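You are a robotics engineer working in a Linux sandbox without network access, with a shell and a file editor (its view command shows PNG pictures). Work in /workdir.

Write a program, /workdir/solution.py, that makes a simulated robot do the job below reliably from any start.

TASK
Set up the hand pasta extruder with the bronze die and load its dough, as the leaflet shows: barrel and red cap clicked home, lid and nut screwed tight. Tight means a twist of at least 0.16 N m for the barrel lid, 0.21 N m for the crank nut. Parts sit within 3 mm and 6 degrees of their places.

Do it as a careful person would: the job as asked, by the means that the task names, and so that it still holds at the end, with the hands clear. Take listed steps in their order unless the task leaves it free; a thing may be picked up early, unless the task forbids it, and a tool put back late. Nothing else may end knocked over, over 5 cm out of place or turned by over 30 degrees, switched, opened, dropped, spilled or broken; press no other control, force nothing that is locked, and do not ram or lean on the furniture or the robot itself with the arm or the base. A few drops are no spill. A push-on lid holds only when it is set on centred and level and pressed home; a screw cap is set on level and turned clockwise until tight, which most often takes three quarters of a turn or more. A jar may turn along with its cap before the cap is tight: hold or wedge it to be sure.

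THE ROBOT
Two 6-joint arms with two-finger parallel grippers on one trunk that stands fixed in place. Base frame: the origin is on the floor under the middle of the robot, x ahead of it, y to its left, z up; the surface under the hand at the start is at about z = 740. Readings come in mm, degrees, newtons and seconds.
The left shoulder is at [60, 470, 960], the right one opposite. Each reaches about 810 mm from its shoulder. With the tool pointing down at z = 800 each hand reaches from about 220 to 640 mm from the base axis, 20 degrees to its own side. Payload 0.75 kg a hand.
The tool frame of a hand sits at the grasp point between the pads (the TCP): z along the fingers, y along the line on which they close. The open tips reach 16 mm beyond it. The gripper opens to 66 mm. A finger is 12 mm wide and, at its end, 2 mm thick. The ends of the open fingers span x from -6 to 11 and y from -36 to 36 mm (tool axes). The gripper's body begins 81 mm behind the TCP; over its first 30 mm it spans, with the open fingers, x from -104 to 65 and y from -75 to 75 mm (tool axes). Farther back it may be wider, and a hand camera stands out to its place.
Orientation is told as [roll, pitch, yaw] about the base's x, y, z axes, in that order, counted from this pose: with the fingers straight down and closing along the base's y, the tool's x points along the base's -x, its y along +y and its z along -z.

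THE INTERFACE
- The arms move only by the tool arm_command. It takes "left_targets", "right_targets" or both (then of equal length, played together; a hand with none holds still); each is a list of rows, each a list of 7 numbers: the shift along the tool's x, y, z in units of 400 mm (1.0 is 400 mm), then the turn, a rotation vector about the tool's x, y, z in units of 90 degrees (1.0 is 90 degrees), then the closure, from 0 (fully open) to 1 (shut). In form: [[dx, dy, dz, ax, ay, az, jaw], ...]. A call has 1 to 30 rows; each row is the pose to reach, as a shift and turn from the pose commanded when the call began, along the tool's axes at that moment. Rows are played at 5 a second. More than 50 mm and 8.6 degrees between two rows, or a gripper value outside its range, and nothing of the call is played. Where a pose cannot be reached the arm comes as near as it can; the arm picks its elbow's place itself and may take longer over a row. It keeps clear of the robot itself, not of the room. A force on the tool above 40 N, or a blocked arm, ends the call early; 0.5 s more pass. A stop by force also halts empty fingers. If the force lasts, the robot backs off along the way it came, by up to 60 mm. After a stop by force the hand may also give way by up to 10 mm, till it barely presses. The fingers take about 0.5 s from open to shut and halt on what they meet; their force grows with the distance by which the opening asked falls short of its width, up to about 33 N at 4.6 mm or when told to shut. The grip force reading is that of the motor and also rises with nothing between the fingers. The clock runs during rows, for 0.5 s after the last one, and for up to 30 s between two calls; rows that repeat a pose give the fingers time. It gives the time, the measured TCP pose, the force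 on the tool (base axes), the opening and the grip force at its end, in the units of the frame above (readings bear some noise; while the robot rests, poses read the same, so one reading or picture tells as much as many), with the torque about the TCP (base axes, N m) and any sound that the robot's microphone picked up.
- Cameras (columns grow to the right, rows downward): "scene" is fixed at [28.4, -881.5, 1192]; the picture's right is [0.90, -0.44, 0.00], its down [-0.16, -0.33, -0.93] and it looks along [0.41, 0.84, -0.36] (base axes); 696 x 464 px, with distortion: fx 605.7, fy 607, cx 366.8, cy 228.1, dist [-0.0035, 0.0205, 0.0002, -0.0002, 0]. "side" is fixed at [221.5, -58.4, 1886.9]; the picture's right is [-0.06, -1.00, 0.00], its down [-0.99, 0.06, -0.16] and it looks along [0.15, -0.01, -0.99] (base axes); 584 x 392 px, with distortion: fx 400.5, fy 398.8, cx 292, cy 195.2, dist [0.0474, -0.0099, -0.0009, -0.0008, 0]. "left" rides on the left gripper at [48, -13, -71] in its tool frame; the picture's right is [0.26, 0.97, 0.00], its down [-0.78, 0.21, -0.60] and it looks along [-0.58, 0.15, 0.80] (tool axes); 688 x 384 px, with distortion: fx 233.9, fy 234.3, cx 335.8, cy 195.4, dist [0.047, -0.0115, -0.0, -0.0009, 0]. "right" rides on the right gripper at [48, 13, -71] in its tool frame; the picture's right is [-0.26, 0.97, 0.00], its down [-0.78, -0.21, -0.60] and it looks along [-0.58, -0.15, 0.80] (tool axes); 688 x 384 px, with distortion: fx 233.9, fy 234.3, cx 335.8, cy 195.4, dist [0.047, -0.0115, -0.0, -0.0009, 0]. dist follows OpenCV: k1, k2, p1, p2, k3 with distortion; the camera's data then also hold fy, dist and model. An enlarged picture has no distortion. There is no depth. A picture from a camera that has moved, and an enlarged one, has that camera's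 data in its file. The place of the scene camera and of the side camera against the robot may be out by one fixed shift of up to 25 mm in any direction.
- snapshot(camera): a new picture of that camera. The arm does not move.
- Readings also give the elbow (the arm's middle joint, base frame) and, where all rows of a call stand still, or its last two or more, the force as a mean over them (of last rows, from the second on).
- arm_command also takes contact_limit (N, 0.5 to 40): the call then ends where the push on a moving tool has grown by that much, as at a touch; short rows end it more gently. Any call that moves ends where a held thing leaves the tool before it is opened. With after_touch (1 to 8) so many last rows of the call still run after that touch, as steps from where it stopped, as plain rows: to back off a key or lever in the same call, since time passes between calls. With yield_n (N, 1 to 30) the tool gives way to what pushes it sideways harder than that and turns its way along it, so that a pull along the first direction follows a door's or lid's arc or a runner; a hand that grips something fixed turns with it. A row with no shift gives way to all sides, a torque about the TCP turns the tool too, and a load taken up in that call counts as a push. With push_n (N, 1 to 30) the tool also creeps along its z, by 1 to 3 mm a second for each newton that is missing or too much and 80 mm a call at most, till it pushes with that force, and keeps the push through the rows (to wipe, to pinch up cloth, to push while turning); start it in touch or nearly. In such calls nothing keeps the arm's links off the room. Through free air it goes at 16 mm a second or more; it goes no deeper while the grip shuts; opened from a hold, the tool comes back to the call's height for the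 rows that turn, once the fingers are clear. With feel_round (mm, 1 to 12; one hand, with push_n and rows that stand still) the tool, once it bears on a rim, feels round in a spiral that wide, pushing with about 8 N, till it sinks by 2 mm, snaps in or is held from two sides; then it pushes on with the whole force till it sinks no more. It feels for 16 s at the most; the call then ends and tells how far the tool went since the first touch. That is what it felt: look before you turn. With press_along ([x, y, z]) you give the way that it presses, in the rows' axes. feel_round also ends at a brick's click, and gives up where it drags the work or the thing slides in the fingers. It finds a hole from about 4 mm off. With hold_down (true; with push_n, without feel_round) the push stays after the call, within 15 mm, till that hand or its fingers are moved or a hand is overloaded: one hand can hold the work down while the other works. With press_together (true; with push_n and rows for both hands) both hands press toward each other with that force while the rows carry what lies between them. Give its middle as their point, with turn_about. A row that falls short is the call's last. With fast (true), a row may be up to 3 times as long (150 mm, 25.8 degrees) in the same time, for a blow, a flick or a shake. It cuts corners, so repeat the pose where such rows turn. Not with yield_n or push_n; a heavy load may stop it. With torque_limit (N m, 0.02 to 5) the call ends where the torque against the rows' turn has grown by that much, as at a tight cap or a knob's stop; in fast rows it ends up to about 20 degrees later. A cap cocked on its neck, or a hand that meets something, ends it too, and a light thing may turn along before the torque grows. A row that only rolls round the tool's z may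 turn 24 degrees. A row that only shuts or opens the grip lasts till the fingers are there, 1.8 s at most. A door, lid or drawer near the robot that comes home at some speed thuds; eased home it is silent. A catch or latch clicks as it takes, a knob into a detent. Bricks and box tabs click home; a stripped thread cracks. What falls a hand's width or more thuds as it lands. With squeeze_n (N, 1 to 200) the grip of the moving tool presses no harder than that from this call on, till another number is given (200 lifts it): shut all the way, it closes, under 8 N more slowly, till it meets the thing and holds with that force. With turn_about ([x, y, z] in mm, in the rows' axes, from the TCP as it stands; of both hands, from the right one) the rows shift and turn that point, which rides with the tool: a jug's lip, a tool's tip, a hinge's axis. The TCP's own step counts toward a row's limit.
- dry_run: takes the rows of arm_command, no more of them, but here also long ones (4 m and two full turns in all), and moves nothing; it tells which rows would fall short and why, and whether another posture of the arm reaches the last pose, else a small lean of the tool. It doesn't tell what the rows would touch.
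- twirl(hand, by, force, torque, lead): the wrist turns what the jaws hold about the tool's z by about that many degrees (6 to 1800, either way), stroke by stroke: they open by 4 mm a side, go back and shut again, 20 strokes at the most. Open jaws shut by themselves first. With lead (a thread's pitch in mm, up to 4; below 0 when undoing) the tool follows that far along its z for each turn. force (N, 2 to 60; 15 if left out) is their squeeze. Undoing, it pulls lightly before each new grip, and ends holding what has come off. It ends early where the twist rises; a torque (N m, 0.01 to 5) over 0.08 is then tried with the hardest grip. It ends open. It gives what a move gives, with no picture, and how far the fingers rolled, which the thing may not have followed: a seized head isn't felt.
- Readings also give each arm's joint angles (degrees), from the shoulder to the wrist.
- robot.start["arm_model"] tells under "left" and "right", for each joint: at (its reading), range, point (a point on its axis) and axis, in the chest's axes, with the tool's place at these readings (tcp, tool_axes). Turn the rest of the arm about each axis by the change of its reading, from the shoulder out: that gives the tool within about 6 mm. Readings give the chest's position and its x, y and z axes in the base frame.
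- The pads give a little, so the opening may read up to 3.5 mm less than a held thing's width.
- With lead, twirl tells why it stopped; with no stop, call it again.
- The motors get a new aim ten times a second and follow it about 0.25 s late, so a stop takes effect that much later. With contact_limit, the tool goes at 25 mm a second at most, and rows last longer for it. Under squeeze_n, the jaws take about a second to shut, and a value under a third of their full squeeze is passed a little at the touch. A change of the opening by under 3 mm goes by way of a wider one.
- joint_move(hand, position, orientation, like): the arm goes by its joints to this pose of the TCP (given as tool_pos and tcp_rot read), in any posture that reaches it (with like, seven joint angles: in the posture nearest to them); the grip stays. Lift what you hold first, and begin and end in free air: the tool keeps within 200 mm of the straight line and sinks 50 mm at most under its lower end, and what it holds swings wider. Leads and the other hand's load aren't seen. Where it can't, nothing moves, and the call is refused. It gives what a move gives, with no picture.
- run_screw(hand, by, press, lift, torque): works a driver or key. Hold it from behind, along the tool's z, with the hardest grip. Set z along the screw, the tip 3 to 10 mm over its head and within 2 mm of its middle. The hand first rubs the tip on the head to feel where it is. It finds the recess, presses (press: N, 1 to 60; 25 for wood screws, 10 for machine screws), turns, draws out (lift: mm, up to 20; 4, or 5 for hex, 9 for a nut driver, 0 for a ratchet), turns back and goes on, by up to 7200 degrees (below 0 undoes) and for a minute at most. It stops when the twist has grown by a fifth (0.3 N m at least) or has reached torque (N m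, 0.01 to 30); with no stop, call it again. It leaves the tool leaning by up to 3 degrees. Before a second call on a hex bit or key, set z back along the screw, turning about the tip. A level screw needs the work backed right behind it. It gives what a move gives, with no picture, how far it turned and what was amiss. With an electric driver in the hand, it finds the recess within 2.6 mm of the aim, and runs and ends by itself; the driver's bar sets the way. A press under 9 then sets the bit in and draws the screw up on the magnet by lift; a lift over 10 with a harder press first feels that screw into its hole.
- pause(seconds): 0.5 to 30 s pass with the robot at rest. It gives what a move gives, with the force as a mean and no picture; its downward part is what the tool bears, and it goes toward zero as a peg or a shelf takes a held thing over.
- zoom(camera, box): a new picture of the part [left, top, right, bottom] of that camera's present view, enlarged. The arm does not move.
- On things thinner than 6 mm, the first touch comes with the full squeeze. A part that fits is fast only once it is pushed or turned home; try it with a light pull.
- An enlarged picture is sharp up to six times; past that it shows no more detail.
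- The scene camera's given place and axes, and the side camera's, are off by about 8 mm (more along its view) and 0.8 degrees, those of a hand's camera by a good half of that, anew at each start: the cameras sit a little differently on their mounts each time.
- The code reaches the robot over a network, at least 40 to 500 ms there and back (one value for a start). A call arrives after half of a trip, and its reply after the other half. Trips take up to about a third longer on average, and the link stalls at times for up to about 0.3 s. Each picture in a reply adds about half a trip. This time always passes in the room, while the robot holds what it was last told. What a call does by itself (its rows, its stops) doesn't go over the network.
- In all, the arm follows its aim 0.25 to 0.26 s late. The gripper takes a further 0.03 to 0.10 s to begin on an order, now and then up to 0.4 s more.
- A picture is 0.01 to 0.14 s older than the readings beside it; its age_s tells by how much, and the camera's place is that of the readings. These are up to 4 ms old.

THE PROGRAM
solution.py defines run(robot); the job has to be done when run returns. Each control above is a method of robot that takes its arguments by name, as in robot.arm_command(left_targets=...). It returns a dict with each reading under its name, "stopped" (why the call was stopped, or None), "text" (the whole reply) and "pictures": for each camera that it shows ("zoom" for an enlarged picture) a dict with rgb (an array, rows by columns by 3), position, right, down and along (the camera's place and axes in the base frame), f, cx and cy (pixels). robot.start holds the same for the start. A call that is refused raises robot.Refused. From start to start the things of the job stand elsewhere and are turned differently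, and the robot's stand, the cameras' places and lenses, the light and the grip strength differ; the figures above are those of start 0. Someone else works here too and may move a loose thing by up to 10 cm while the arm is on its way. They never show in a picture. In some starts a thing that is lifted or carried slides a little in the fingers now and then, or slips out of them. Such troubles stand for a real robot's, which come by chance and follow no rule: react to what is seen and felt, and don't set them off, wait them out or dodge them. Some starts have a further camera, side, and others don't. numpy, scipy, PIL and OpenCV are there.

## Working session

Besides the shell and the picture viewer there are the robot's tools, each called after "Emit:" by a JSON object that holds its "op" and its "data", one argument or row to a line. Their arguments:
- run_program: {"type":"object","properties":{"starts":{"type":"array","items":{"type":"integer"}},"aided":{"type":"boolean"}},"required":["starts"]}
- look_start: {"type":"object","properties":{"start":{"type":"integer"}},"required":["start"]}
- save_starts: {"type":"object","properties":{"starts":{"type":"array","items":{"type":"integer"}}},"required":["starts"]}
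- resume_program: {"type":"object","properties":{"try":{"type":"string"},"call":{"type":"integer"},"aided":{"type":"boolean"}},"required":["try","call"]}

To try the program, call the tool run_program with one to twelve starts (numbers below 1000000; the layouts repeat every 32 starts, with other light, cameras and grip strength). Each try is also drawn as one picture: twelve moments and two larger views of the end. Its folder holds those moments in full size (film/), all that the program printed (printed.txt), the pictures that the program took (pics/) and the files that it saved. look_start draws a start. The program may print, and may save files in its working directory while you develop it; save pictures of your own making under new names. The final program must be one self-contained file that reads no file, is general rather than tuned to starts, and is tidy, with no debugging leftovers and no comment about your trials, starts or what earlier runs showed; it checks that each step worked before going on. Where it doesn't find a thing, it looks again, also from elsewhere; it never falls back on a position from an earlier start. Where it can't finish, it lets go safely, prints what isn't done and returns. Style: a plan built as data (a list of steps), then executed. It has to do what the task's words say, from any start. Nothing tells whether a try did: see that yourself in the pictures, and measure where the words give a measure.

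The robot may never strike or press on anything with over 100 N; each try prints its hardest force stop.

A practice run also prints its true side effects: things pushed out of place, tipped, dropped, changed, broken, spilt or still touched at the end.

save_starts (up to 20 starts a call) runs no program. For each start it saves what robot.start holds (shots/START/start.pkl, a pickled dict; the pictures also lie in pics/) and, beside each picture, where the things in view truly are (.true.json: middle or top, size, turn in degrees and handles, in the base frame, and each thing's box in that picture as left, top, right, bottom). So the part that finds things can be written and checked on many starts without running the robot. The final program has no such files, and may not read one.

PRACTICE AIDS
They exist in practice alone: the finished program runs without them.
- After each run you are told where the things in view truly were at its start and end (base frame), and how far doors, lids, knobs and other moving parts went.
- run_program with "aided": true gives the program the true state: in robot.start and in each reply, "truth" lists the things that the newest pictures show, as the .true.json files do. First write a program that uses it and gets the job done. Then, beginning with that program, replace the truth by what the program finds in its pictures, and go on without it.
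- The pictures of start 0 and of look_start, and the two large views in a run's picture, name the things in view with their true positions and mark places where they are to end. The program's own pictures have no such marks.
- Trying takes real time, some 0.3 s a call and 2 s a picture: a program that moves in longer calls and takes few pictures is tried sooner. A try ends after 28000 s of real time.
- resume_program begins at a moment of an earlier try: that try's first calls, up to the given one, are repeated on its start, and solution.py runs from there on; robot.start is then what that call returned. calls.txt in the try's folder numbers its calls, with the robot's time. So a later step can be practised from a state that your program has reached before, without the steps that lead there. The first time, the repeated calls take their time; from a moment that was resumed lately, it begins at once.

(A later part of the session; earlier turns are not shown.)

```bash
cd /workdir && cat src/0*.py src/10_geometry.py src/20_solids.py
```

```text
"""Assembles the hand pasta extruder as its leaflet shows.

The parts are found, and followed while they are fitted, by matching solid models of them to the
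edges in the hand cameras' pictures. The extruder's stand serves as the target on which both arms
are calibrated. Lengths are in mm, angles in degrees, poses are 4 x 4 matrices in the base frame.
"""
import itertools

import cv2
import numpy as np
from scipy.sparse.csgraph import dijkstra
from scipy.spatial import ConvexHull
from scipy.spatial.distance import cdist
from scipy.spatial.transform import Rotation

TABLE = 740.0
WORK_MIDDLE, WORK_HALF = np.array([530.0, 0.0]), np.array([330.0, 680.0])
UP = np.array([0.0, 0.0, 1.0])
norm = np.linalg.norm


class Trouble(Exception):
    """A step did not work."""


# ---------------------------------------------------------------- geometry

def shift(x=0.0, y=0.0, z=0.0):
    pose = np.eye(4)
    pose[:3, 3] = x, y, z
    return pose


def turn(axis, angle):
    """A turn about the x, y or z axis; an array of angles gives an array of poses."""
    i, j = {"x": (1, 2), "y": (2, 0), "z": (0, 1)}[axis]
    a = np.radians(angle)
    pose = np.zeros(np.shape(a) + (4, 4)) + np.eye(4)
    pose[..., i, i] = pose[..., j, j] = np.cos(a)
    pose[..., j, i] = np.sin(a)
    pose[..., i, j] = -np.sin(a)
    return pose


def inv(pose):
    return np.linalg.inv(pose)


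def carry(pose, points):
    """Points of a frame, seen from outside it."""
    points = np.asarray(points, float)
    if pose.ndim == 2:
        return points @ pose[:3, :3].T + pose[:3, 3]
    return points @ np.swapaxes(pose[..., :3, :3], -1, -2) + pose[..., None, :3, 3]


def nudged(pose, step):
    """The pose shifted by step[:3] and turned about its own origin by the vector step[3:]."""
    new = pose.copy()
    new[:3, :3] = Rotation.from_rotvec(step[3:], degrees=True).as_matrix() @ pose[:3, :3]
    new[:3, 3] += step[:3]
    return new


def gap(pose, goal):
    """The step that nudges a pose to the goal."""
    spin = Rotation.from_matrix(goal[:3, :3] @ pose[:3, :3].T).as_rotvec(degrees=True)
    return np.r_[goal[:3, 3] - pose[:3, 3], spin]


def unit(vectors):
    return vectors / (norm(vectors, axis=-1, keepdims=True) + 1e-12)


def wrap(angle, period=360.0):
    return (angle + period / 2) % period - period / 2


def bearing(vector):
    return np.degrees(np.arctan2(vector[..., 1], vector[..., 0]))


def lean(pose):
    """The angle between a frame's z axis and the vertical."""
    return np.degrees(np.arccos(np.clip(pose[..., 2, 2], -1, 1)))


def aligning(a, b):
    """The least turn that takes direction a to direction b."""
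    axis = np.cross(a, b)
    return nudged(np.eye(4), np.r_[0, 0, 0, unit(axis) * np.degrees(np.arctan2(norm(axis), np.dot(a, b)))])


def middles(length, step):
    """Evenly spread fractions of a length, about one step apart."""
    count = max(1, int(length / step + 0.43))
    return (np.arange(count) + 0.5) / count
# ---------------------------------------------------------------- solids

class Solid:
    """A solid with edges. Each row of `seams` is a point, a tangent and the two faces' normals."""

    shown = True

    def edges(self, eye):
        """Rows of point, tangent and outward normal (zero for a crease) as seen from the eye."""
        seams = self.seams
        sight = eye - seams[:, 0]
        first, second = (sight * seams[:, 2]).sum(1) > 0, (sight * seams[:, 3]).sum(1) > 0
        outline = (first != second) & self.convex
        keep = outline | (first & second & self.sharp)
        rows = seams[keep, :3]
        rows[:, 2] = (seams[keep, 2] + seams[keep, 3]) * outline[keep, None]
        return rows


class Lathe(Solid):
    """An anticlockwise (r, z) profile swept round the z axis, or round a rectangle of given half sides."""

    CELL = 0.25

    def __init__(self, profile, at=np.eye(4), half=(0, 0), step=1.5, crease=40):
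        self.at, self.back, self.half, self.step = at, inv(at), np.array(half, float), step
        self.profile = corners = np.array(profile, float)
        sides = np.roll(corners, -1, 0) - corners
        self.normals = normals = unit(sides[:, ::-1] * [1, -1])
        seams, convex, sharp, skin = [], [], [], []
        for i, (r, z) in enumerate(corners):
            for t in middles(norm(sides[i]), 4.0):
                skin.append(self.loop(*(corners[i] + t * sides[i]), 4.0)[0])
            if r == 0:
                skin.append(list(itertools.product(*[(2 * middles(2 * h, 4.0) - 1) * h for h in self.half], [z])))
            else:
                points, out = self.loop(r, z, step)
                before, after = normals[i - 1], normals[i]
                faces = [out * n[0] + UP * n[1] for n in (before, after)]
                seams.append(np.stack([points, np.cross(UP, out), *faces], 1))
                convex += [before[0] * after[1] > before[1] * after[0]] * len(points)
                sharp += [before @ after < np.cos(np.radians(crease))] * len(points)
        self.seams = self.placed(np.concatenate(seams))
        self.convex, self.sharp = np.array(convex), np.array(sharp)
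        self.skin = np.concatenate([carry(at, np.concatenate(skin)), self.seams[::2, 0]])
        self.flanks = np.array([[*(corners[i] + t * sides[i]), *normals[i], *unit(sides[i])]
                                for i in range(len(corners)) if normals[i, 0] > 0.2
                                for t in middles(norm(sides[i]), step)])
        self.low = np.array([-4.0, corners[:, 1].min() - 12])
        size = ((corners.max(0) + 12 - self.low) / self.CELL).astype(int)
        filled = np.zeros(size[::-1], np.uint8)
        section = np.where((corners == 0) & [True, False], -8, corners)
        cv2.fillPoly(filled, [np.int32((section - self.low) / self.CELL * 16)], 1, shift=4)
        outside, inside = (cv2.distanceTransform(m, cv2.DIST_L2, 5) for m in (1 - filled, filled))
        self.field = (outside - np.maximum(inside - 1, 0)).T * self.CELL

    def placed(self, rows):
        rows = rows @ self.at[:3, :3].T
        rows[:, 0] += self.at[:3, 3]
        return rows

    def loop(self, r, z, step):
        """Points round the solid at one place of the profile, and their outward directions."""
        points, outs = [], []
        for k, signs in enumerate([(1, 1), (-1, 1), (-1, -1), (1, -1)]):
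            corner = np.r_[self.half * signs, z]
            out = turn("z", 90 * (k + middles(r * np.pi / 2, step)))[:, :3, 0]
            points.append(corner + r * out)
            outs.append(out)
            length = 2 * self.half[k % 2]
            if length:
                side = turn("z", 90 * (k + 1))[:3]
                run = middles(length, step)[:, None] * length
                points.append(corner + r * side[:, 0] + run * side[:, 1])
                outs.append(side[:, 0] + 0 * run)
        return np.concatenate(points), np.concatenate(outs)

    def distance(self, points):
        local = carry(self.back, points)
        across = np.maximum(np.abs(local[..., :2]) - self.half, 0)
        r = (np.hypot(across[..., 0], across[..., 1]) - self.low[0]) / self.CELL + 0.5
        z = (local[..., 2] - self.low[1]) / self.CELL + 0.5
        i, j = np.minimum(r, self.field.shape[0] - 1), np.clip(z, 0, self.field.shape[1] - 1)
        return self.field[i.astype(int), j.astype(int)] + np.hypot(r - i, z - j) * self.CELL

    def edges(self, eye):
        local = carry(self.back, eye)
        r, z, nr, nz, dr, dz = self.flanks.T
        rows = [super().edges(eye)]
        for side in (-1, 1):
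            corner = np.zeros(2)
            for _ in range(2 if self.half.any() else 0):
                corner = self.half * np.sign(side * (local[:2] - corner)[::-1] * [-1, 1])
            away = local[:2] - corner
            cosine = (r - nz * (local[2] - z) / nr) / (norm(away) + 1e-9)
            out = turn("z", bearing(away) + side * np.degrees(np.arccos(np.clip(cosine, -1, 1))))[:, :3, 0]
            limb = np.stack([out * a[:, None] + UP * b[:, None] for a, b in ((r, z), (dr, dz), (nr, nz))], 1)
            limb[:, 0, :2] += corner
            rows.append(self.placed(limb[np.abs(cosine) < 1]))
        return np.concatenate(rows)


class Hull(Solid):
    """The convex hull of some points."""

    def __init__(self, corners, step=1.5):
        hull = ConvexHull(np.array(corners, float))
        self.planes = np.unique(hull.equations.round(6), axis=0)
        seams, skin = [], []
        for i, face in enumerate(hull.simplices):
            a, b, c = hull.points[face]
            skin += [a + s * (b - a) + t * (c - a) for s in middles(norm(b - a), 3 * step)
                     for t in middles(norm(c - a), 3 * step) if s + t <= 1]
            for k, j in enumerate(hull.neighbors[i]):
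                normals = hull.equations[[i, j], :3]
                if i < j and normals[0] @ normals[1] < 0.9999:
                    a, b = hull.points[np.delete(face, k)]
                    seams += [[a + t * (b - a), unit(b - a), *normals] for t in middles(norm(b - a), step)]
        self.seams = np.array(seams)
        self.convex = np.ones(len(seams), bool)
        self.sharp = (self.seams[:, 2] * self.seams[:, 3]).sum(1) < 0.8
        self.skin = np.concatenate([skin, self.seams[::2, 0], hull.points])

    def distance(self, points):
        return (points @ self.planes[:, :3].T + self.planes[:, 3]).max(-1)


class Flight(Solid):
    """A screw's flight, which begins at the height `low` and the bearing `phase`."""

    def __init__(self, radius, low, high, pitch, phase, thickness):
        self.sizes = radius, low, high, pitch, phase, thickness
        z = low + (high - low) * middles((high - low) / abs(pitch) * 2 * np.pi * radius, 2.5)
        out, along = turn("z", phase + 360 * (z - low) / pitch)[:, :3, :2].transpose(2, 0, 1)
        along = unit(along * 2 * np.pi * radius + UP * pitch)
        self.seams = np.concatenate([
            np.stack([out * radius + UP * (z[:, None] + side * thickness / 2), along, out, 0 * out + side * UP], 1)
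            for side in (-1, 1)])
        self.convex = self.sharp = np.ones(len(self.seams), bool)
        self.skin = np.concatenate([self.seams[:, 0] * [share, share, 1] for share in (1, 0.7)])

    def distance(self, points):
        radius, low, high, pitch, phase, thickness = self.sizes
        z = points[..., 2]
        above = wrap(z - low - (bearing(points) - phase) / 360 * pitch, abs(pitch))
        return np.max([norm(points[..., :2], axis=-1) - radius, 0.9 * (np.abs(above) - thickness / 2),
                       low - z, z - high], 0)


def unseen(solid):
    """A solid that takes up room, but whose edges are not looked for."""
    solid.shown = False
    return solid


def box(x, y, z):
    return Hull(list(itertools.product(x, y, z)))


def arc(r, z, radius, start, end, count=4):
    return [(r + radius * np.cos(a), z + radius * np.sin(a)) for a in np.radians(np.linspace(start, end, count))]


def rounded_box(x, y, z, r):
    profile = [(0, z[0]), *arc(0, z[0] + r, r, -75, 0), *arc(0, z[1] - r, r, 0, 75), (0, z[1])]
    return Lathe(profile, shift(np.mean(x), np.mean(y)), (np.ptp(x) / 2 - r, np.ptp(y) / 2 - r))


def rod(a, b, r):
    a, b = np.array(a, float), np.array(b, float)
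    length = norm(b - a)
    solid = Lathe([(0, 0), (r, 0), (r, length), (0, length)], shift(*a) @ aligning(UP, b - a), crease=180)
    solid.convex[:] = False
    return solid


class Shape:
    """A union of solids."""

    def __init__(self, *solids):
        self.solids = solids
        self.skin = np.concatenate([solid.skin for solid in solids])
        self.low, self.high = self.skin.min(0), self.skin.max(0)
        self.middle = (self.low + self.high) / 2
        self.radius = norm(self.skin - self.middle, axis=1).max()

    def distance(self, points):
        return np.min([solid.distance(points) for solid in self.solids], 0)

    def edges(self, eye):
        return np.concatenate([solid.edges(eye) for solid in self.solids if solid.shown])

    def hidden(self, points, eye, margin):
        """Which of the points lie behind this shape, grown by the margin, as seen from the eye."""
        rays = unit(eye - points) + 1e-9
        hidden = np.zeros(len(points), bool)
        for solid in self.solids:
            bounds = np.array([solid.skin.min(0) - margin - 0.5, solid.skin.max(0) + margin + 0.5])
            cuts = (bounds[:, None] - points) / rays
            near = np.maximum(cuts.min(0).max(1), 0)
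            far = np.minimum(cuts.max(0).min(1), norm(eye - points, axis=1))
            todo = np.flatnonzero((near < far) & ~hidden)
            depth = near[todo]
            while len(todo):
                room = solid.distance(points[todo] + depth[:, None] * rays[todo]) - margin
                hidden[todo[room < 0]] = True
                depth = depth + np.maximum(room, 0.6 + 0.02 * np.minimum(depth, 50))
                going = (room >= 0) & (depth < far[todo])
                todo, depth = todo[going], depth[going]
        return hidden


class Spheres:
    """A rough shape for keeping clear of things: rows of x, y, z and radius."""

    def __init__(self, *rows):
        self.rows = np.vstack(rows).astype(float)
        self.centres, self.radii = self.rows[:, :3], self.rows[:, 3]
        self.middle = (self.centres.min(0) + self.centres.max(0)) / 2
        self.radius = (norm(self.centres - self.middle, axis=1) + self.radii).max()

    def distance(self, points):
        return (cdist(points, self.centres) - self.radii).min(1)

    def hidden(self, points, eye, margin):
        away = self.centres - eye
        along = unit(points - eye) @ away.T
        met = (away ** 2).sum(1) - along ** 2 < (self.radii + margin) ** 2
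        return (met & (along > 0) & (along < norm(points - eye, axis=1)[:, None])).any(1)cat: 'src/0*.py': No such file or directory
```

```bash
cd /workdir && cat src/30_vision.py src/40_linkage.py
```

```text
# ---------------------------------------------------------------- fitting models to pictures

class Body:
    """Something with a pose: a part, a finger or a camera. It may ride on another body."""

    def __init__(self, shape, pose, rides=None, name=""):
        self.shape, self.rides, self.name = shape, rides, name
        self.pose = pose

    @property
    def pose(self):
        return self.rides.pose @ self.local if self.rides else self.local

    @pose.setter
    def pose(self, pose):
        self.local = inv(self.rides.pose) @ pose if self.rides else pose

    @property
    def middle(self):
        return carry(self.pose, self.shape.middle)

    def ride(self, other):
        pose = self.pose
        self.rides = other
        self.pose = pose

    def chain(self):
        return [self] + (self.rides.chain() if self.rides else [])


class View:
    """An undistorted picture, the camera that took it and the bodies that may hide others in it."""

    def __init__(self, picture, camera, screens=()):
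        self.rgb, self.camera, self.screens = picture["rgb"], camera, list(screens)
        self.f, self.centre = picture["f"], np.array([picture["cx"], picture["cy"]])
        self.size = np.array(self.rgb.shape[1::-1])
        self.blurs = {}

    @property
    def eye(self):
        return self.camera.pose[:3, 3]

    def tones(self, blur):
        """The picture on a near-logarithmic scale, with its colours stressed."""
        if blur not in self.blurs:
            tones = np.log(cv2.GaussianBlur(self.rgb.astype(np.float32), (0, 0), blur) + 25)
            grey = tones.mean(2, keepdims=True)
            self.blurs[blur] = grey + 2 * (tones - grey)
        return self.blurs[blur]

    def project(self, points):
        """Pixels and depths of points."""
        local = carry(inv(self.camera.pose), points)
        depth = np.maximum(local[..., 2], 1e-3)
        return self.centre + self.f * local[..., :2] / depth[..., None], depth

    def rays(self, pixels):
        flat = (np.asarray(pixels, float) - self.centre) / self.f
        return unit(np.concatenate([flat, np.ones_like(flat[..., :1])], -1)) @ self.camera.pose[:3, :3].T

    def shows(self, pixels, border=2):
        return ((pixels >= border) & (pixels <= self.size - 1 - border)).all(-1)


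def screened(points, eye, screens):
    """Which points lie behind one of the screens, as seen from the eye."""
    hidden = np.zeros(len(points), bool)
    rays = unit(points - eye)
    for screen in screens:
        away = screen.middle - eye
        near = ~hidden & (away @ away - (rays @ away) ** 2 < (screen.shape.radius + 2) ** 2)
        if near.any():
            back = inv(screen.pose)
            hidden[near] = screen.shape.hidden(carry(back, points[near]), carry(back, eye), 0.4)
    return hidden


def sample(image, pixels):
    """An image's values at an (n, m, 2) array of pixels."""
    return cv2.remap(image, pixels.astype(np.float32), None, cv2.INTER_LINEAR, borderMode=cv2.BORDER_REPLICATE)


class Outline:
    """The edges of one body that one view should show."""

    def __init__(self, view, body, most=260):
        self.view, self.body = view, body
        eye = carry(inv(body.pose), view.eye)
        rows = body.shape.edges(eye)
        rows = rows[norm(np.cross(rows[:, 1], unit(eye - rows[:, 0])), axis=1) > 0.2]
        total = len(rows)
        rows = rows[view.shows(view.project(carry(body.pose, rows[:, 0]))[0])]
        share = len(rows) / max(total, 1)
        rows = rows[np.linspace(0, len(rows) - 1, min(len(rows), most)).astype(int)]
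        rows = rows[~body.shape.hidden(rows[:, 0], eye, -0.15)]
        others = [screen for screen in view.screens if screen is not body]
        self.rows = rows[~screened(carry(body.pose, rows[:, 0]), view.eye, others)]
        self.share = share * len(self.rows) / max(len(rows), 1)

    def project(self):
        pose = self.body.pose
        self.points = carry(pose, self.rows[:, 0])
        self.pixels, self.depth = self.view.project(self.points)
        self.along = unit(self.view.project(self.points + 0.05 * self.rows[:, 1] @ pose[:3, :3].T)[0] - self.pixels)
        self.across = self.along[:, ::-1] * [1, -1]
        self.scale = self.view.f / np.median(self.depth)

    def search(self, reach):
        """Looks across each edge, up to `reach` mm away, for steps in the picture."""
        self.project()
        span = max(reach * self.scale, 2.5)
        stride = max(span / 16, 0.5)
        blur = 0.8 if stride < 1.2 else 1.6 if stride < 2.5 else 3.0
        offsets = np.arange(-np.ceil(span / stride) - 2, np.ceil(span / stride) + 3) * stride
        grid = self.pixels[:, None] + offsets[:, None] * self.across[:, None]
        tones = sum(sample(self.view.tones(blur), grid + 1.5 * blur * k * self.along[:, None]) for k in (-1, 0, 1))
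        slope = norm(tones[:, 2:] - tones[:, :-2], axis=2) * blur / (6 * stride)
        before, here, after = slope[:, :-2], slope[:, 1:-1], slope[:, 2:]
        peak = (here >= before) & (here > after)
        fraction = 0.5 * (before - after) / np.minimum(before - 2 * here + after, -1e-9)
        self.found = (offsets[2:-2] + stride * fraction * peak) + (self.pixels * self.across).sum(1)[:, None]
        self.strength = peak * here ** 2 / (here ** 2 + 0.025 ** 2) * np.sqrt(here / (here.max(1, keepdims=True) + 1e-9))
        self.normal = self.across

    def misfit(self, spread):
        """For each edge point: how far off the picture's edge lies, in pixels, and how much that counts."""
        self.project()
        off = self.found - (self.pixels * self.normal).sum(1)[:, None]
        weights = self.strength * np.exp(-0.5 * (off / max(spread * self.scale, 0.8)) ** 2)
        total = weights.sum(1)
        return (weights * off).sum(1) / (total + 1e-9), total / (total + 0.15)

    def slopes(self, about):
        """How the edges move across themselves in the picture as the body is nudged about a point."""
        axes = self.view.camera.pose[:3, :3]
        inward = -((self.pixels - self.view.centre) * self.normal).sum(1)
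        push = np.c_[self.view.f * self.normal, inward] / self.depth[:, None] @ axes.T
        return np.c_[push, np.radians(np.cross(self.points - about, push))]

    def support(self, spread=0.4):
        """The share of the edges that the picture confirms."""
        if len(self.rows) < 4:
            return 0.0
        self.search(3 * spread)
        off = self.found - (self.pixels * self.normal).sum(1)[:, None]
        return float((self.strength * (np.abs(off) < max(1.5 * spread * self.scale, 1.2))).max(1).mean())


def loose(across, up=None, tip=0.01, spin=0.01):
    """The covariance of a pose that may be off by so many mm and degrees."""
    return np.diag(np.square([across, across, across if up is None else up, tip, tip, spin]))


def fit(pairs, free, reaches=(6, 3, 1.5, 0.8), most=260):
    """Moves the free bodies until their models' edges lie on those in the pictures.

    `pairs` lists (view, body); `free` maps each body or camera that may move to the covariance of
    its present pose. Returns the covariance of each new pose.
    """
    bodies = list(free)
    slots = {body: slice(6 * k, 6 * k + 6) for k, body in enumerate(bodies)}
    starts = {body: body.local for body in bodies}
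    prior = np.zeros((6 * len(bodies),) * 2)
    for body in bodies:
        prior[slots[body], slots[body]] = inv(free[body])
    matrix = prior
    for reach in reaches:
        outlines = [line for line in (Outline(view, body, most) for view, body in pairs) if len(line.rows) > 3]
        for line in outlines:
            line.search(reach)
        for spread in reach * np.array([0.55, 0.45, 0.35, 0.25]):
            matrix = prior.copy()
            pull = prior @ np.concatenate([gap(b.pose, b.pose @ inv(b.local) @ starts[b]) for b in bodies])
            for line in outlines:
                off, weight = line.misfit(spread)
                rows = np.zeros((len(off), len(prior)))
                for sign, chain in ((1, line.body.chain()), (-1, line.view.camera.chain())):
                    for body in chain:
                        if body in slots:
                            rows[:, slots[body]] += sign * line.slopes(body.pose[:3, 3])
                noise = np.hypot(0.4, max(0.12, 0.5 * spread) * line.scale)
                weight = weight * min(1, 40 / len(off)) / noise ** 2
                matrix += rows.T @ (rows * weight[:, None])
                pull += rows.T @ (off * weight)
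            step = np.linalg.solve(matrix, pull)
            for body in bodies:
                body.pose = nudged(body.pose, step[slots[body]])
    spread = inv(matrix)
    return {body: spread[slots[body], slots[body]] for body in bodies}
# ---------------------------------------------------------------- an arm's linkage

DOWNWARD = np.diag([-1.0, 1.0, -1.0])


def read_pose(reply, side):
    pose = shift(*reply[side + "_tool_pos"])
    pose[:3, :3] = Rotation.from_euler("xyz", reply[side + "_tcp_rot"], degrees=True).as_matrix() @ DOWNWARD
    return pose


def picture_pose(picture):
    pose = shift(*picture["position"])
    pose[:3, :3] = Rotation.from_matrix(np.c_[picture["right"], picture["down"], picture["along"]]).as_matrix()
    return pose


def pointing(place, heading, tilt, roll=0.0):
    """A tool pose whose fingers point down, raised by `tilt` toward `heading`."""
    return shift(*place) @ turn("z", heading) @ turn("y", 180 - np.asarray(tilt)) @ turn("z", roll)


class Linkage:
    """One arm's joints as the robot believes them to be, and the errors found by calibration.

    `errors` holds the steps by which the shoulder and the camera's mount are off, then the joints' zeros.
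    """

    DOUBT = np.array([40, 40, 4, 0.8, 0.8, 6, 5, 5, 6, 0.3, 0.3, 0.3, 0.01, 0.6, 0.6, 2.5, 2.5, 4])

    def __init__(self, start, side):
        model = start["arm_model"][side]
        moving = [0, 1, 3, 4, 5, 6]
        points, axes = np.array(model["point"])[moving], np.array(model["axis"])[moving]
        upper, fore, hand = points[2] - points[1], points[4] - points[2], model["tcp"] - points[4]
        self.shoulder = shift(*(points[1] + np.round(start["chest position"])))
        self.lengths = norm([upper, fore, hand], axis=1)
        self.bend = np.degrees(np.arccos(unit(upper) @ unit(fore)))
        self.bend = model["at"][3] - self.bend
        self.signs = np.sign([axes[0, 2], 1, 1, axes[3] @ fore, 1, axes[5] @ hand])
        self.limits = np.array(model["range"])[moving].T
        self.drawn_mount = inv(read_pose(start, side)) @ picture_pose(start["pictures"][side])
        self.errors, self.doubt, self.sightings = np.zeros(18), self.DOUBT.copy(), []

    def frames(self, joints):
        """The six links' frames, seen from the shoulder; the last is the tool's."""
        q = np.moveaxis(np.asarray(joints, float), -1, 0)
        upper, fore, hand = self.lengths
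        frames = [turn("z", q[0])]
        frames.append(frames[-1] @ turn("y", q[1] + self.bend))
        frames.append(frames[-1] @ shift(z=upper) @ turn("y", q[2] - self.bend))
        frames.append(frames[-1] @ shift(z=fore) @ turn("z", q[3]))
        frames.append(frames[-1] @ turn("y", q[4]))
        frames.append(frames[-1] @ turn("z", q[5]) @ shift(z=hand))
        return frames

    def solve(self, pose):
        """The joint angles for tool poses seen from the shoulder; NaN where out of reach."""
        upper, fore, hand = self.lengths
        wrist = pose[..., :3, 3] - hand * pose[..., :3, 2]
        span = norm(wrist, axis=-1)
        span = np.where((span < upper + fore) & (span > 50), span, np.nan)
        rise = np.arccos((upper ** 2 + span ** 2 - fore ** 2) / (2 * upper * span))
        lift = np.degrees(np.arccos(wrist[..., 2] / span) - rise)
        fold = 180 - np.degrees(np.arccos((upper ** 2 + fore ** 2 - span ** 2) / (2 * upper * fore)))
        rest = turn("y", -lift - fold) @ turn("z", -bearing(wrist)) @ pose
        return np.stack([bearing(wrist), lift - self.bend, fold + self.bend, bearing(rest[..., :, 2]), lean(rest),
                         bearing(rest[..., 2, :2] * [-1, 1])], -1)

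    def base(self, errors=None):
        return nudged(self.shoulder, (self.errors if errors is None else errors)[:6])

    def mount(self, errors=None):
        return nudged(self.drawn_mount, (self.errors if errors is None else errors)[6:12])

    def tool(self, joints, errors=None):
        """Where the tool truly is at these readings of the joints."""
        errors = self.errors if errors is None else errors
        return self.base(errors) @ self.frames(joints + errors[12:])[-1]

    def joints(self, pose):
        """The readings of the joints at which the tool truly has this pose."""
        return self.solve(inv(self.base()) @ pose) - self.errors[12:]

    def links(self, joints):
        return [self.base() @ frame for frame in self.frames(joints + self.errors[12:])]

    def jacobian(self, joints, point):
        """How a point that rides with the tool shifts and turns for one degree of each joint."""
        axes, origins = np.array([(link[:3, k], link[:3, 3])
                                  for link, k in zip(self.links(joints), (2, 1, 1, 2, 1, 2))]).transpose(1, 0, 2)
        return np.r_[np.radians(np.cross(axes, point - origins)).T, axes.T]

    def sag(self, joints):
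        """How far the joints hang from their aims, and how far their friction lets them stick either way."""
        links = self.links(joints)
        elbow, wrist, palm = links[2][:3, 3], links[3][:3, 3], carry(links[5], (0, 0, -100))
        lever = sum(-share * np.degrees(self.jacobian(joints, mass)[2]) * (np.arange(6) < count) / 1000
                    for share, mass, count in ((0.35, elbow, 2), (0.25, wrist, 3), (0.4, palm, 6)))
        return lever * [0, 3.15, 2.4, 14, 11, 0], np.abs(lever) * [0, 1.5, 0, 0, 0, 0] + [0.27, 0.12, 0.28, 0.2, 0.07, 0.3]

    def slack(self, joints):
        """Degrees left before a joint's end, a straight elbow or a straight wrist; below 0 if out of reach."""
        low = np.maximum(self.limits[0] + 4, [-120, -100, self.bend + 9, -170, 8, -175])
        return np.nan_to_num(np.minimum(joints - low, self.limits[1] - 4 - joints).min(-1), nan=-90)

    def calibrate(self, joints, camera_pose, covariance):
        """Takes in one more measured pose of the camera and fits the errors to all of them."""
        self.sightings.append((joints, camera_pose, inv(np.linalg.cholesky(covariance + loose(0.1, 0.1, 0.02, 0.02)))))
        self.refit()

    def recentre(self, correction):
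        """Moves all that was measured by a correction that brings the shoulder near its drawn place."""
        self.sightings = [(joints, correction @ pose, whiten) for joints, pose, whiten in self.sightings]
        self.errors[:6] = gap(self.shoulder, correction @ self.base())
        self.doubt[[0, 1, 5]] = 6, 6, 2.5
        self.refit()

    def refit(self):
        postures, seen, whiten = (np.array(column) for column in zip(*self.sightings))

        def misfit(errors):
            poses = self.tool(postures, errors) @ self.mount(errors)
            spins = Rotation.from_matrix(seen[:, :3, :3] @ poses[:, :3, :3].transpose(0, 2, 1)).as_rotvec(degrees=True)
            return (whiten @ np.c_[(seen - poses)[:, :3, 3], spins][..., None])[..., 0]

        weights = np.ones((len(seen), 1))
        for _ in range(4):
            now = misfit(self.errors)
            slopes = np.array([((misfit(self.errors + 0.001 * step) - now) * weights).ravel() / 0.001
                               for step in np.eye(18)]).T
            self.errors = self.errors - np.linalg.solve(
                slopes.T @ slopes + np.diag(self.doubt ** -2),
                slopes.T @ (now * weights).ravel() + self.errors / self.doubt ** 2)
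            weights = 1 / np.sqrt(1 + (misfit(self.errors) ** 2).sum(1, keepdims=True) / 40)
```

```bash
cd /workdir && cat src/50_parts.py src/55_search.py src/70_finding.py
```

```text
# ---------------------------------------------------------------- the parts

TILTS = np.arange(-150, 151, 5.0)
ALL_ROUND = np.arange(0, 360, 15.0)


class Grip:
    """A place at which a part is held: tool poses in the part's frame, by tilt and heading.

    The fingertips reach `past` mm beyond the place, but stay above the height `low`.
    """

    def __init__(self, place, width, headings=ALL_ROUND, past=7.0, low=-99.0, squeeze=200, cost=0.0, play=6.0):
        self.place, self.width, self.squeeze, self.cost = np.array(place, float), width, squeeze, cost
        self.opening = min(width + 2 * play, 66.0)
        self.poses = pointing(place, np.array(headings, float), TILTS[:, None]) @ shift(-2, 0, past - 16)
        lowest = carry(self.poses, [(-4, 0, 16), (8, 0, 16)])[..., 2].min(-1)
        self.poses[..., 2, 3] += np.maximum(low - lowest, 0)


class Kind:
    """A sort of thing. `period` is the turn about its axis after which it looks the same; 0 if it is round."""

    def __init__(self, colour, solids, period, *grips):
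        self.colour, self.shape, self.period, self.grips = colour, Shape(*solids), period, grips
        cells = self.shape.skin // np.clip(self.shape.radius / 6, 7, 14)
        self.probes = self.shape.skin[np.unique(cells, axis=0, return_index=True)[1]]

    def twins(self, pose):
        """All poses that look like this one."""
        return pose @ turn("z", np.arange(0, 360, self.period or 5))


def peg(r, low, high, bevel, at=np.eye(4)):
    return Lathe([(0, low), (r, low), (r, high - bevel), (r - bevel, high), (0, high)], at)


def tube(inner, outer, low, high, at=np.eye(4)):
    return Lathe([(inner, low), (outer, low), (outer, high), (inner, high)], at)


POST = shift(0, 87.9)
HOPPER = shift(64)
HANDLE = shift(85.8)
DIE = Lathe([(0, 0), (23.8, 0), (24.4, 0.6), (24.4, 7.4), (6.4, 7.8), (6.4, 20.7), (5.3, 21.8), (0, 21.8)])
BOW = [(6.6, 0, 2.1), (24.2, -30, 2.1), (103.7, -30, 2.1), (131, 0, 2.1)]

KINDS = {
    "stand": Kind("slate", [
        rounded_box((-80, 100), (-100, 112), (2.7, 14.6), 4.5),
        rounded_box((58, 91.6), (-19.9, 19.9), (9, 91.1), 3.9),
        Lathe([(20.6, 65.7), (33.9, 65.7), (33.9, 91), (26.7, 91), (25.5, 90.4), (25.5, 69.4), (20.6, 69.4)]),
        box((29, 60), (-14.9, 14.9), (69.9, 88.6)),
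        Lathe([(0, 14.6), (7.9, 14.6), (7.9, 52.2), (4, 52.2), (4, 82.3), (3, 83.3), (0, 83.3)], POST),
        box((-71.4, 49.7), (52, 57.8), (14.6, 19.1)),
        box((-71.4, 49.7), (-57.8, -52), (14.6, 19.1))], 360),
    "pan": Kind("plain", [
        Lathe([(0, 0), *arc(3.9, 4.3, 4.3, -90, 0), (8.2, 20), (7, 20), *arc(5, 3.5, 2, 0, -90), (0, 1.5)],
              half=(41.8, 56.7))], 180,
        *[Grip((0, y, 12), 2, (0, 180), low=5) for y in (-64, 64)],
        *[Grip((x, y, 12), 2, (90, 270), low=5, cost=1.5) for x in (-49, 49) for y in (-40, 40)]),
    "wire arm": Kind("plain", [
        tube(4.3, 8.9, 0.4, 19.7), peg(7.4, 0.2, 23.8, 2, shift(134.6)),
        *[rod(a, b, 2.3) for a, b in zip(BOW, BOW[1:])], unseen(rod(BOW[0], BOW[-1], 0.5))], 360,
        Grip((0, 0, 10), 17.8, past=6, low=3)),
    "die": Kind("bronze", [DIE], 0, Grip((0, 0, 16), 12.8, past=5, low=10, play=4)),
    "steel die": Kind("plain", [DIE], 0),
    "cap": Kind("red", [peg(8.4, 0.4, 16.1, 2)], 0, Grip((0, 0, 9), 17, past=6, low=3)),
    "barrel": Kind("pale", [
        Lathe([(20.2, 0), (24, 0), (24.9, 0.9), (24.9, 15.2), (31.1, 15.2), (31.1, 20.3), (25, 20.3), (25, 150),
               (20.2, 150)]),
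        Lathe([(0, 27), (20.8, 27), (20.8, 105), (17.3, 105), (17.3, 30), (0, 30)], HOPPER),
        Hull([(x, y, z) for y in (-12.3, 12.3) for x, z in ((22, 22.8), (47, 22.8), (22, 60.6), (47, 86.2))])], 360,
        Grip((0, 0, 130), 50, past=10, play=8)),
    "funnel": Kind("pale", [
        Lathe([(21.6, 0.4), (24.6, 0.4), (24.6, 8), (29.6, 36), (26.4, 36), (17.4, 8), (21.6, 8)], crease=60)], 0,
        Grip((0, 0, 34), 57, past=10)),
    "auger": Kind("plain", [
        tube(0, 7, 0, 155.1), box((-4.7, 4.7), (-4.7, 4.7), (155.1, 175.6)), peg(2.7, 175.6, 188.8, 1),
        Flight(19.2, 4.3, 125.8, 24, 0, 2), box((-18, 18), (-2, 2), (0, 4)), box((-2, 2), (-18, 18), (0, 4))], 90,
        Grip((0, 0, 148), 14)),
    "lid": Kind("pale", [
        Lathe([(26, 0.5), (29.5, 0.5), (29.5, 17.6), (11.9, 17.8), (11.9, 29.7), (7.7, 29.7), (7.7, 13), (26, 13)])], 0,
        Grip((0, 0, 24), 23.8, past=5, low=20)),
    "crank": Kind("plain", [
        tube(0, 10.9, 0, 21.6), box((8, 95.2), (-6.4, 6.4), (16, 21.7)),
        Lathe([(0, 21.7), (9.4, 21.7), (10.9, 23.7), (10.9, 61.7), (6.9, 65.7), (0, 65.7)], HANDLE)], 360,
        Grip((85.8, 0, 42), 21.8)),
    "nut": Kind("black", [Lathe([(0, 0.4), (14.1, 0.4), (14.1, 13.4), (11, 18), (0, 18)], crease=30)], 0,
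                Grip((0, 0, 9), 28, past=6, low=3)),
    "ball": Kind("yellow", [Lathe([(0, 0), *arc(0, 15.3, 15.5, -75, 75, 11), (0, 30.6)])], 0,
                 Grip((0, 0, 15), 31, past=4, squeeze=8, play=4)),
    "pusher": Kind("pale", [
        Lathe([(0, 0), (14.6, 0), (16.1, 1.5), (16.1, 5.6), (0, 5.6)]), tube(0, 16.1, 40.5, 44.7),
        box((-15.5, 15.5), (-1.5, 1.5), (5.6, 40.5)), box((-1.5, 1.5), (-15.5, 15.5), (5.6, 40.5)),
        box((-6, 6), (-8, 8), (44.7, 54)), tube(14.4, 20.7, -5.9, 5.9, shift(z=72) @ turn("y", 90))], 180,
        Grip((0, 0, 88), 12, (90, 270), past=10), Grip((0, 0, 72), 41.4, (0, 180), cost=1)),
    "board": Kind("floury", [box((-55, 55), (-35, 35), (0, 8))], 180),
    "block": Kind("beech", [box((-85, 85), (-38, 38), (0, 20))], 180),
    "leaflet": Kind("plain", [Hull([(x, y, z) for y in (-230, 230) for x, z in ((0, 0), (150, 266), (300, 0))], 6)], 360),
    "wall": Kind("plain", [Hull(list(itertools.product((-700, 700), (0, 100), (0, 900))), 200)], 360),
}


class Part(Body):
    def __init__(self, name, kind, pose):
        self.kind = KINDS[kind]
        super().__init__(self.kind.shape, pose, name=name)

    @property
    def points(self):
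        return carry(self.pose, self.kind.probes)
# ---------------------------------------------------------------- searching by colour

# Ranges of lightness, warmth and greenness (logarithmic), counted from those of the table's wood.
COLOURS = {
    "plain": ((-1.5, 3), (-1.4, -0.28), (-0.15, 0.1)),
    "pale": ((0.1, 3), (-1.4, -0.33), (-0.15, 0.1)),
    "black": ((-3, -0.05), (-1.4, -0.28), (-0.15, 0.1)),
    "slate": ((-0.8, 0.65), (-1.4, -0.48), (-0.15, 0.1)),
    "red": ((-1.5, 1), (0, 2), (-2, -0.22)),
    "yellow": ((0.1, 2), (-0.25, 0.32), (0.09, 0.4)),
    "bronze": ((-1, 0.9), (0.22, 1.2), (0.05, 0.4)),
    "beech": ((0.25, 1.3), (-0.2, 0.2), (-0.02, 0.09)),
    "floury": ((0.3, 2), (-0.7, 0.2), (-0.1, 0.1)),
}
LEVELS = np.array([2, 7, 13, 20, 30, 42, 56, 72, 90, 110, 135, 160.0])


class Palette:
    """Which pixels of a view have which colour. Those that show the robot are left out."""

    def __init__(self, view):
        self.view = view
        columns, rows = (np.arange(4, n, 8) for n in view.size)
        rays = view.rays(np.stack(np.meshgrid(columns, rows), -1)).reshape(-1, 3)
        ends = view.eye + rays * ((view.eye[2] - TABLE) / np.maximum(-rays[:, 2:], 0.1))
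        robot = [screen for screen in view.screens if not isinstance(screen, Part)]
        free = np.uint8(~screened(ends, view.eye, robot)).reshape(len(rows), -1)
        free = cv2.erode(free, np.ones((3, 3), np.uint8))
        self.free = cv2.resize(free * 255, tuple(view.size), interpolation=cv2.INTER_NEAREST)
        shades = np.log(cv2.GaussianBlur(view.rgb.astype(np.float32), (0, 0), 0.7) + 8)
        shades = shades @ np.float32([[0.3, 1, -0.5], [0.55, 0, 1], [0.15, -1, -0.5]])
        wood = shades[np.ix_(rows, columns)].reshape(-1, 3)
        wood = wood[(free.ravel() > 0) & (np.abs(wood[:, 1] - 0.55) < 0.3) & on_table(ends)]
        wood = np.median(wood, 0) if len(wood) > 20 else np.array([4.4, 0.47, 0.02])
        self.masks = {name: np.packbits(cv2.inRange(shades, *(np.array(ranges).T + wood)) & self.free)
                      for name, ranges in COLOURS.items()}

    def mask(self, colour):
        return np.unpackbits(self.masks[colour], count=self.free.size).reshape(self.free.shape) * np.uint8(255)

    def levels(self, colour, corner, cell, size):
        """For each cell of a grid and each height: whether it has the colour, and whether it is seen at all."""
        lens = np.array([[self.view.f, 0, self.view.centre[0]], [0, self.view.f, self.view.centre[1]], [0, 0, 1]])
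        picture = np.dstack([self.mask(colour), self.free])
        layers = []
        for z in LEVELS:
            plane = [[cell, 0, corner[0]], [0, cell, corner[1]], [0, 0, TABLE + z], [0, 0, 1]]
            mapping = lens @ inv(self.view.camera.pose)[:3] @ plane
            ahead = np.add.outer(np.arange(size[1]) * mapping[2, 1], np.arange(size[0]) * mapping[2, 0]) > -mapping[2, 2]
            layers.append(cv2.warpPerspective(picture, mapping, size, flags=cv2.WARP_INVERSE_MAP) * ahead[..., None])
        return np.array(layers, np.uint16)


def on_table(points):
    return (np.abs(points[..., :2] - WORK_MIDDLE) < WORK_HALF).all(-1)


def places(kind, rest, palettes, middle=WORK_MIDDLE, half=WORK_HALF, count=4):
    """Likely (score, pose) of a thing that rests on the table in a given way, best first."""
    cell = 5.0 if kind.shape.radius > 95 else 2.5
    rest = shift(*-carry(rest, kind.shape.middle)[:2]) @ rest
    pad = int((kind.shape.radius + 6 * cell) / cell)
    size = np.int32(2 * np.ones(2) * half / cell) + 1
    corner = np.asarray(middle)[:2] - half
    hits = sum(palette.levels(kind.colour, corner - pad * cell, cell, tuple(size + 2 * pad)) for palette in palettes)
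    votes = np.int16(100 * (hits[..., 0] + np.float32(20)) / (hits[..., 1] + np.float32(100)))

    random = np.random.default_rng(0)
    skin = carry(rest, random.permutation(kind.shape.skin)[:2500])
    around = random.choice(skin, 900) + 3 * cell * unit(random.normal(size=(900, 3)) * [1, 1, 0])
    inside, around = skin[:50], np.resize(around[cdist(around[:, :2], skin[:, :2]).min(1) > 2 * cell], (50, 3))
    points, signs = np.r_[inside, around], [1] * len(inside) + [-1] * len(around)
    layers = np.abs(points[:, 2:] - LEVELS).argmin(1)
    period = 360 if lean(rest) > 1 else kind.period
    yaws = np.arange(0, period or 1, 6 if kind.shape.radius > 60 else 12)
    best, which = np.zeros(size[::-1], np.int16), np.zeros(size[::-1], np.int16)
    for yaw in yaws:
        total = np.zeros_like(best)
        for (i, j), k, sign in zip(np.int32(carry(turn("z", yaw), points)[:, :2] / cell + pad + 0.5), layers, signs):
            (np.add if sign > 0 else np.subtract)(total, votes[k, j:j + size[1], i:i + size[0]], total)
        which[total > best] = yaw
        best = np.maximum(best, total)
    found = []
    for _ in range(count):
        j, i = np.unravel_index(best.argmax(), best.shape)
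        found.append((best[j, i] / 100 / len(inside),
                      shift(*(corner + cell * np.array([i, j])), TABLE) @ turn("z", float(which[j, i])) @ rest))
        cv2.circle(best, (int(i), int(j)), int(min(kind.shape.radius, 30) / cell), 0, -1)
    return found
# ---------------------------------------------------------------- finding things

OVERLOOKS = [((300, 140, 1080), (-22, -6, 10, 26)), ((390, 400, 1070), (20, 4, -12, -27))]
PARKING = (290, 500, 1090)


def own_side(hand, place):
    return np.multiply(place, [1, 1 if hand.side == "left" else -1, 1])


def park(hand):
    posture = hand.linkage.joints(pointing(own_side(hand, PARKING), 0, 10))
    if np.abs(posture - hand.joints).max() > 5:
        hand.travel(posture)


def overlook(hand):
    """Wide views of the table from above, each with the posture in which it was taken."""
    shots = []
    for place, tilts in OVERLOOKS:
        for tilt in tilts:
            pose = pointing(own_side(hand, place), 0, tilt)
            hand.travel(hand.linkage.solve(inv(hand.linkage.shoulder) @ pose))
            shots.append((hand.joints, Palette(hand.zoom())))
    return shots


def sight_stand(hand, guess):
    """The stand's pose as this hand sees it, the camera's pose against it, and the covariance of that."""
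    stand, known = Part("stand", "stand", guess), len(hand.linkage.sightings)
    view = hand.zoom(stand.points, 20 if known > 2 else 50)
    view.screens = [screen for screen in view.screens if screen.name != "stand"]
    spot = places(stand.kind, np.eye(4), [Palette(view)], stand.middle, 70, 1)[0][1] @ shift(*stand.shape.middle)
    yaws = [bearing(guess[:, 0])] if known else sorted(wrap(bearing(spot[:, 0]) + np.arange(0, 360, 90)), key=abs)
    believed = view.camera.pose
    for dx, dy, yaw in itertools.product((0, -18, 18), (0, -18, 18), yaws):
        stand.pose = shift(dx, dy) @ shift(*spot[:3, 3]) @ turn("z", yaw) @ shift(*-stand.shape.middle)
        view.camera.pose = believed
        fit([(view, stand)], {stand: loose(15, 8, 2, 8)}, (16, 10, 6))
        level = shift(*stand.pose[:2, 3], TABLE) @ turn("z", bearing(stand.pose[:, 0]))
        stand.pose, view.camera.pose = level, level @ inv(stand.pose) @ believed
        spread = fit([(view, stand)], {view.camera: loose(30, 30, 5, 5)}, (5, 3, 1.5, 0.8), 600)[view.camera]
        if Outline(view, stand, 600).support() > 0.62:
            return stand.pose, view.camera.pose, 4 * spread
    raise Trouble("the stand is not made out")


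def calibrate(hand, shots):
    """Finds the stand and looks at it from several postures to learn the arm's errors."""
    cell, linkage = hand.cell, hand.linkage
    guesses = [pose for _, pose in places(KINDS["stand"], np.eye(4), [palette for _, palette in shots], count=3)]
    for attempt in range(16):
        stand = cell["stand"] if linkage.sightings else Part("stand", "stand", guesses[attempt // 2 % 3])
        visited = [joints for joints, _, _ in linkage.sightings]
        hand.travel(hand.vantage(stand.points, 360, 55, ignore=cell.things, unlike=visited))
        try:
            seen, camera, spread = sight_stand(hand, stand.pose)
        except Trouble:
            continue
        if not cell["stand"]:
            cell.things.append(Part("stand", "stand", seen))
        linkage.calibrate(hand.joints, cell["stand"].pose @ inv(seen) @ camera, spread)
        hand.update()
        if len(linkage.sightings) == 7:
            return
    raise Trouble("the stand is not found")


def get_bearings(cell):
    """Surveys the table and calibrates both arms. Returns the survey's palettes."""
    shots = {}
    for hand in cell.hands:
        park(hand.other)
        shots[hand] = overlook(hand)
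        calibrate(hand, shots[hand])
    left, right = (hand.linkage.base()[:2, 3] for hand in cell.hands)
    drawn = np.mean([hand.linkage.shoulder[:2, 3] for hand in cell.hands], 0)
    correction = shift(*drawn) @ turn("z", 90 - bearing(left - right)) @ shift(*-(left + right) / 2)
    cell["stand"].pose = correction @ cell["stand"].pose
    for hand in cell.hands:
        hand.linkage.recentre(correction)
        hand.update()
        for joints, palette in shots[hand]:
            palette.view.camera.pose = hand.linkage.tool(joints) @ hand.linkage.mount()
    return [palette for hand in cell.hands for _, palette in shots[hand]]
```

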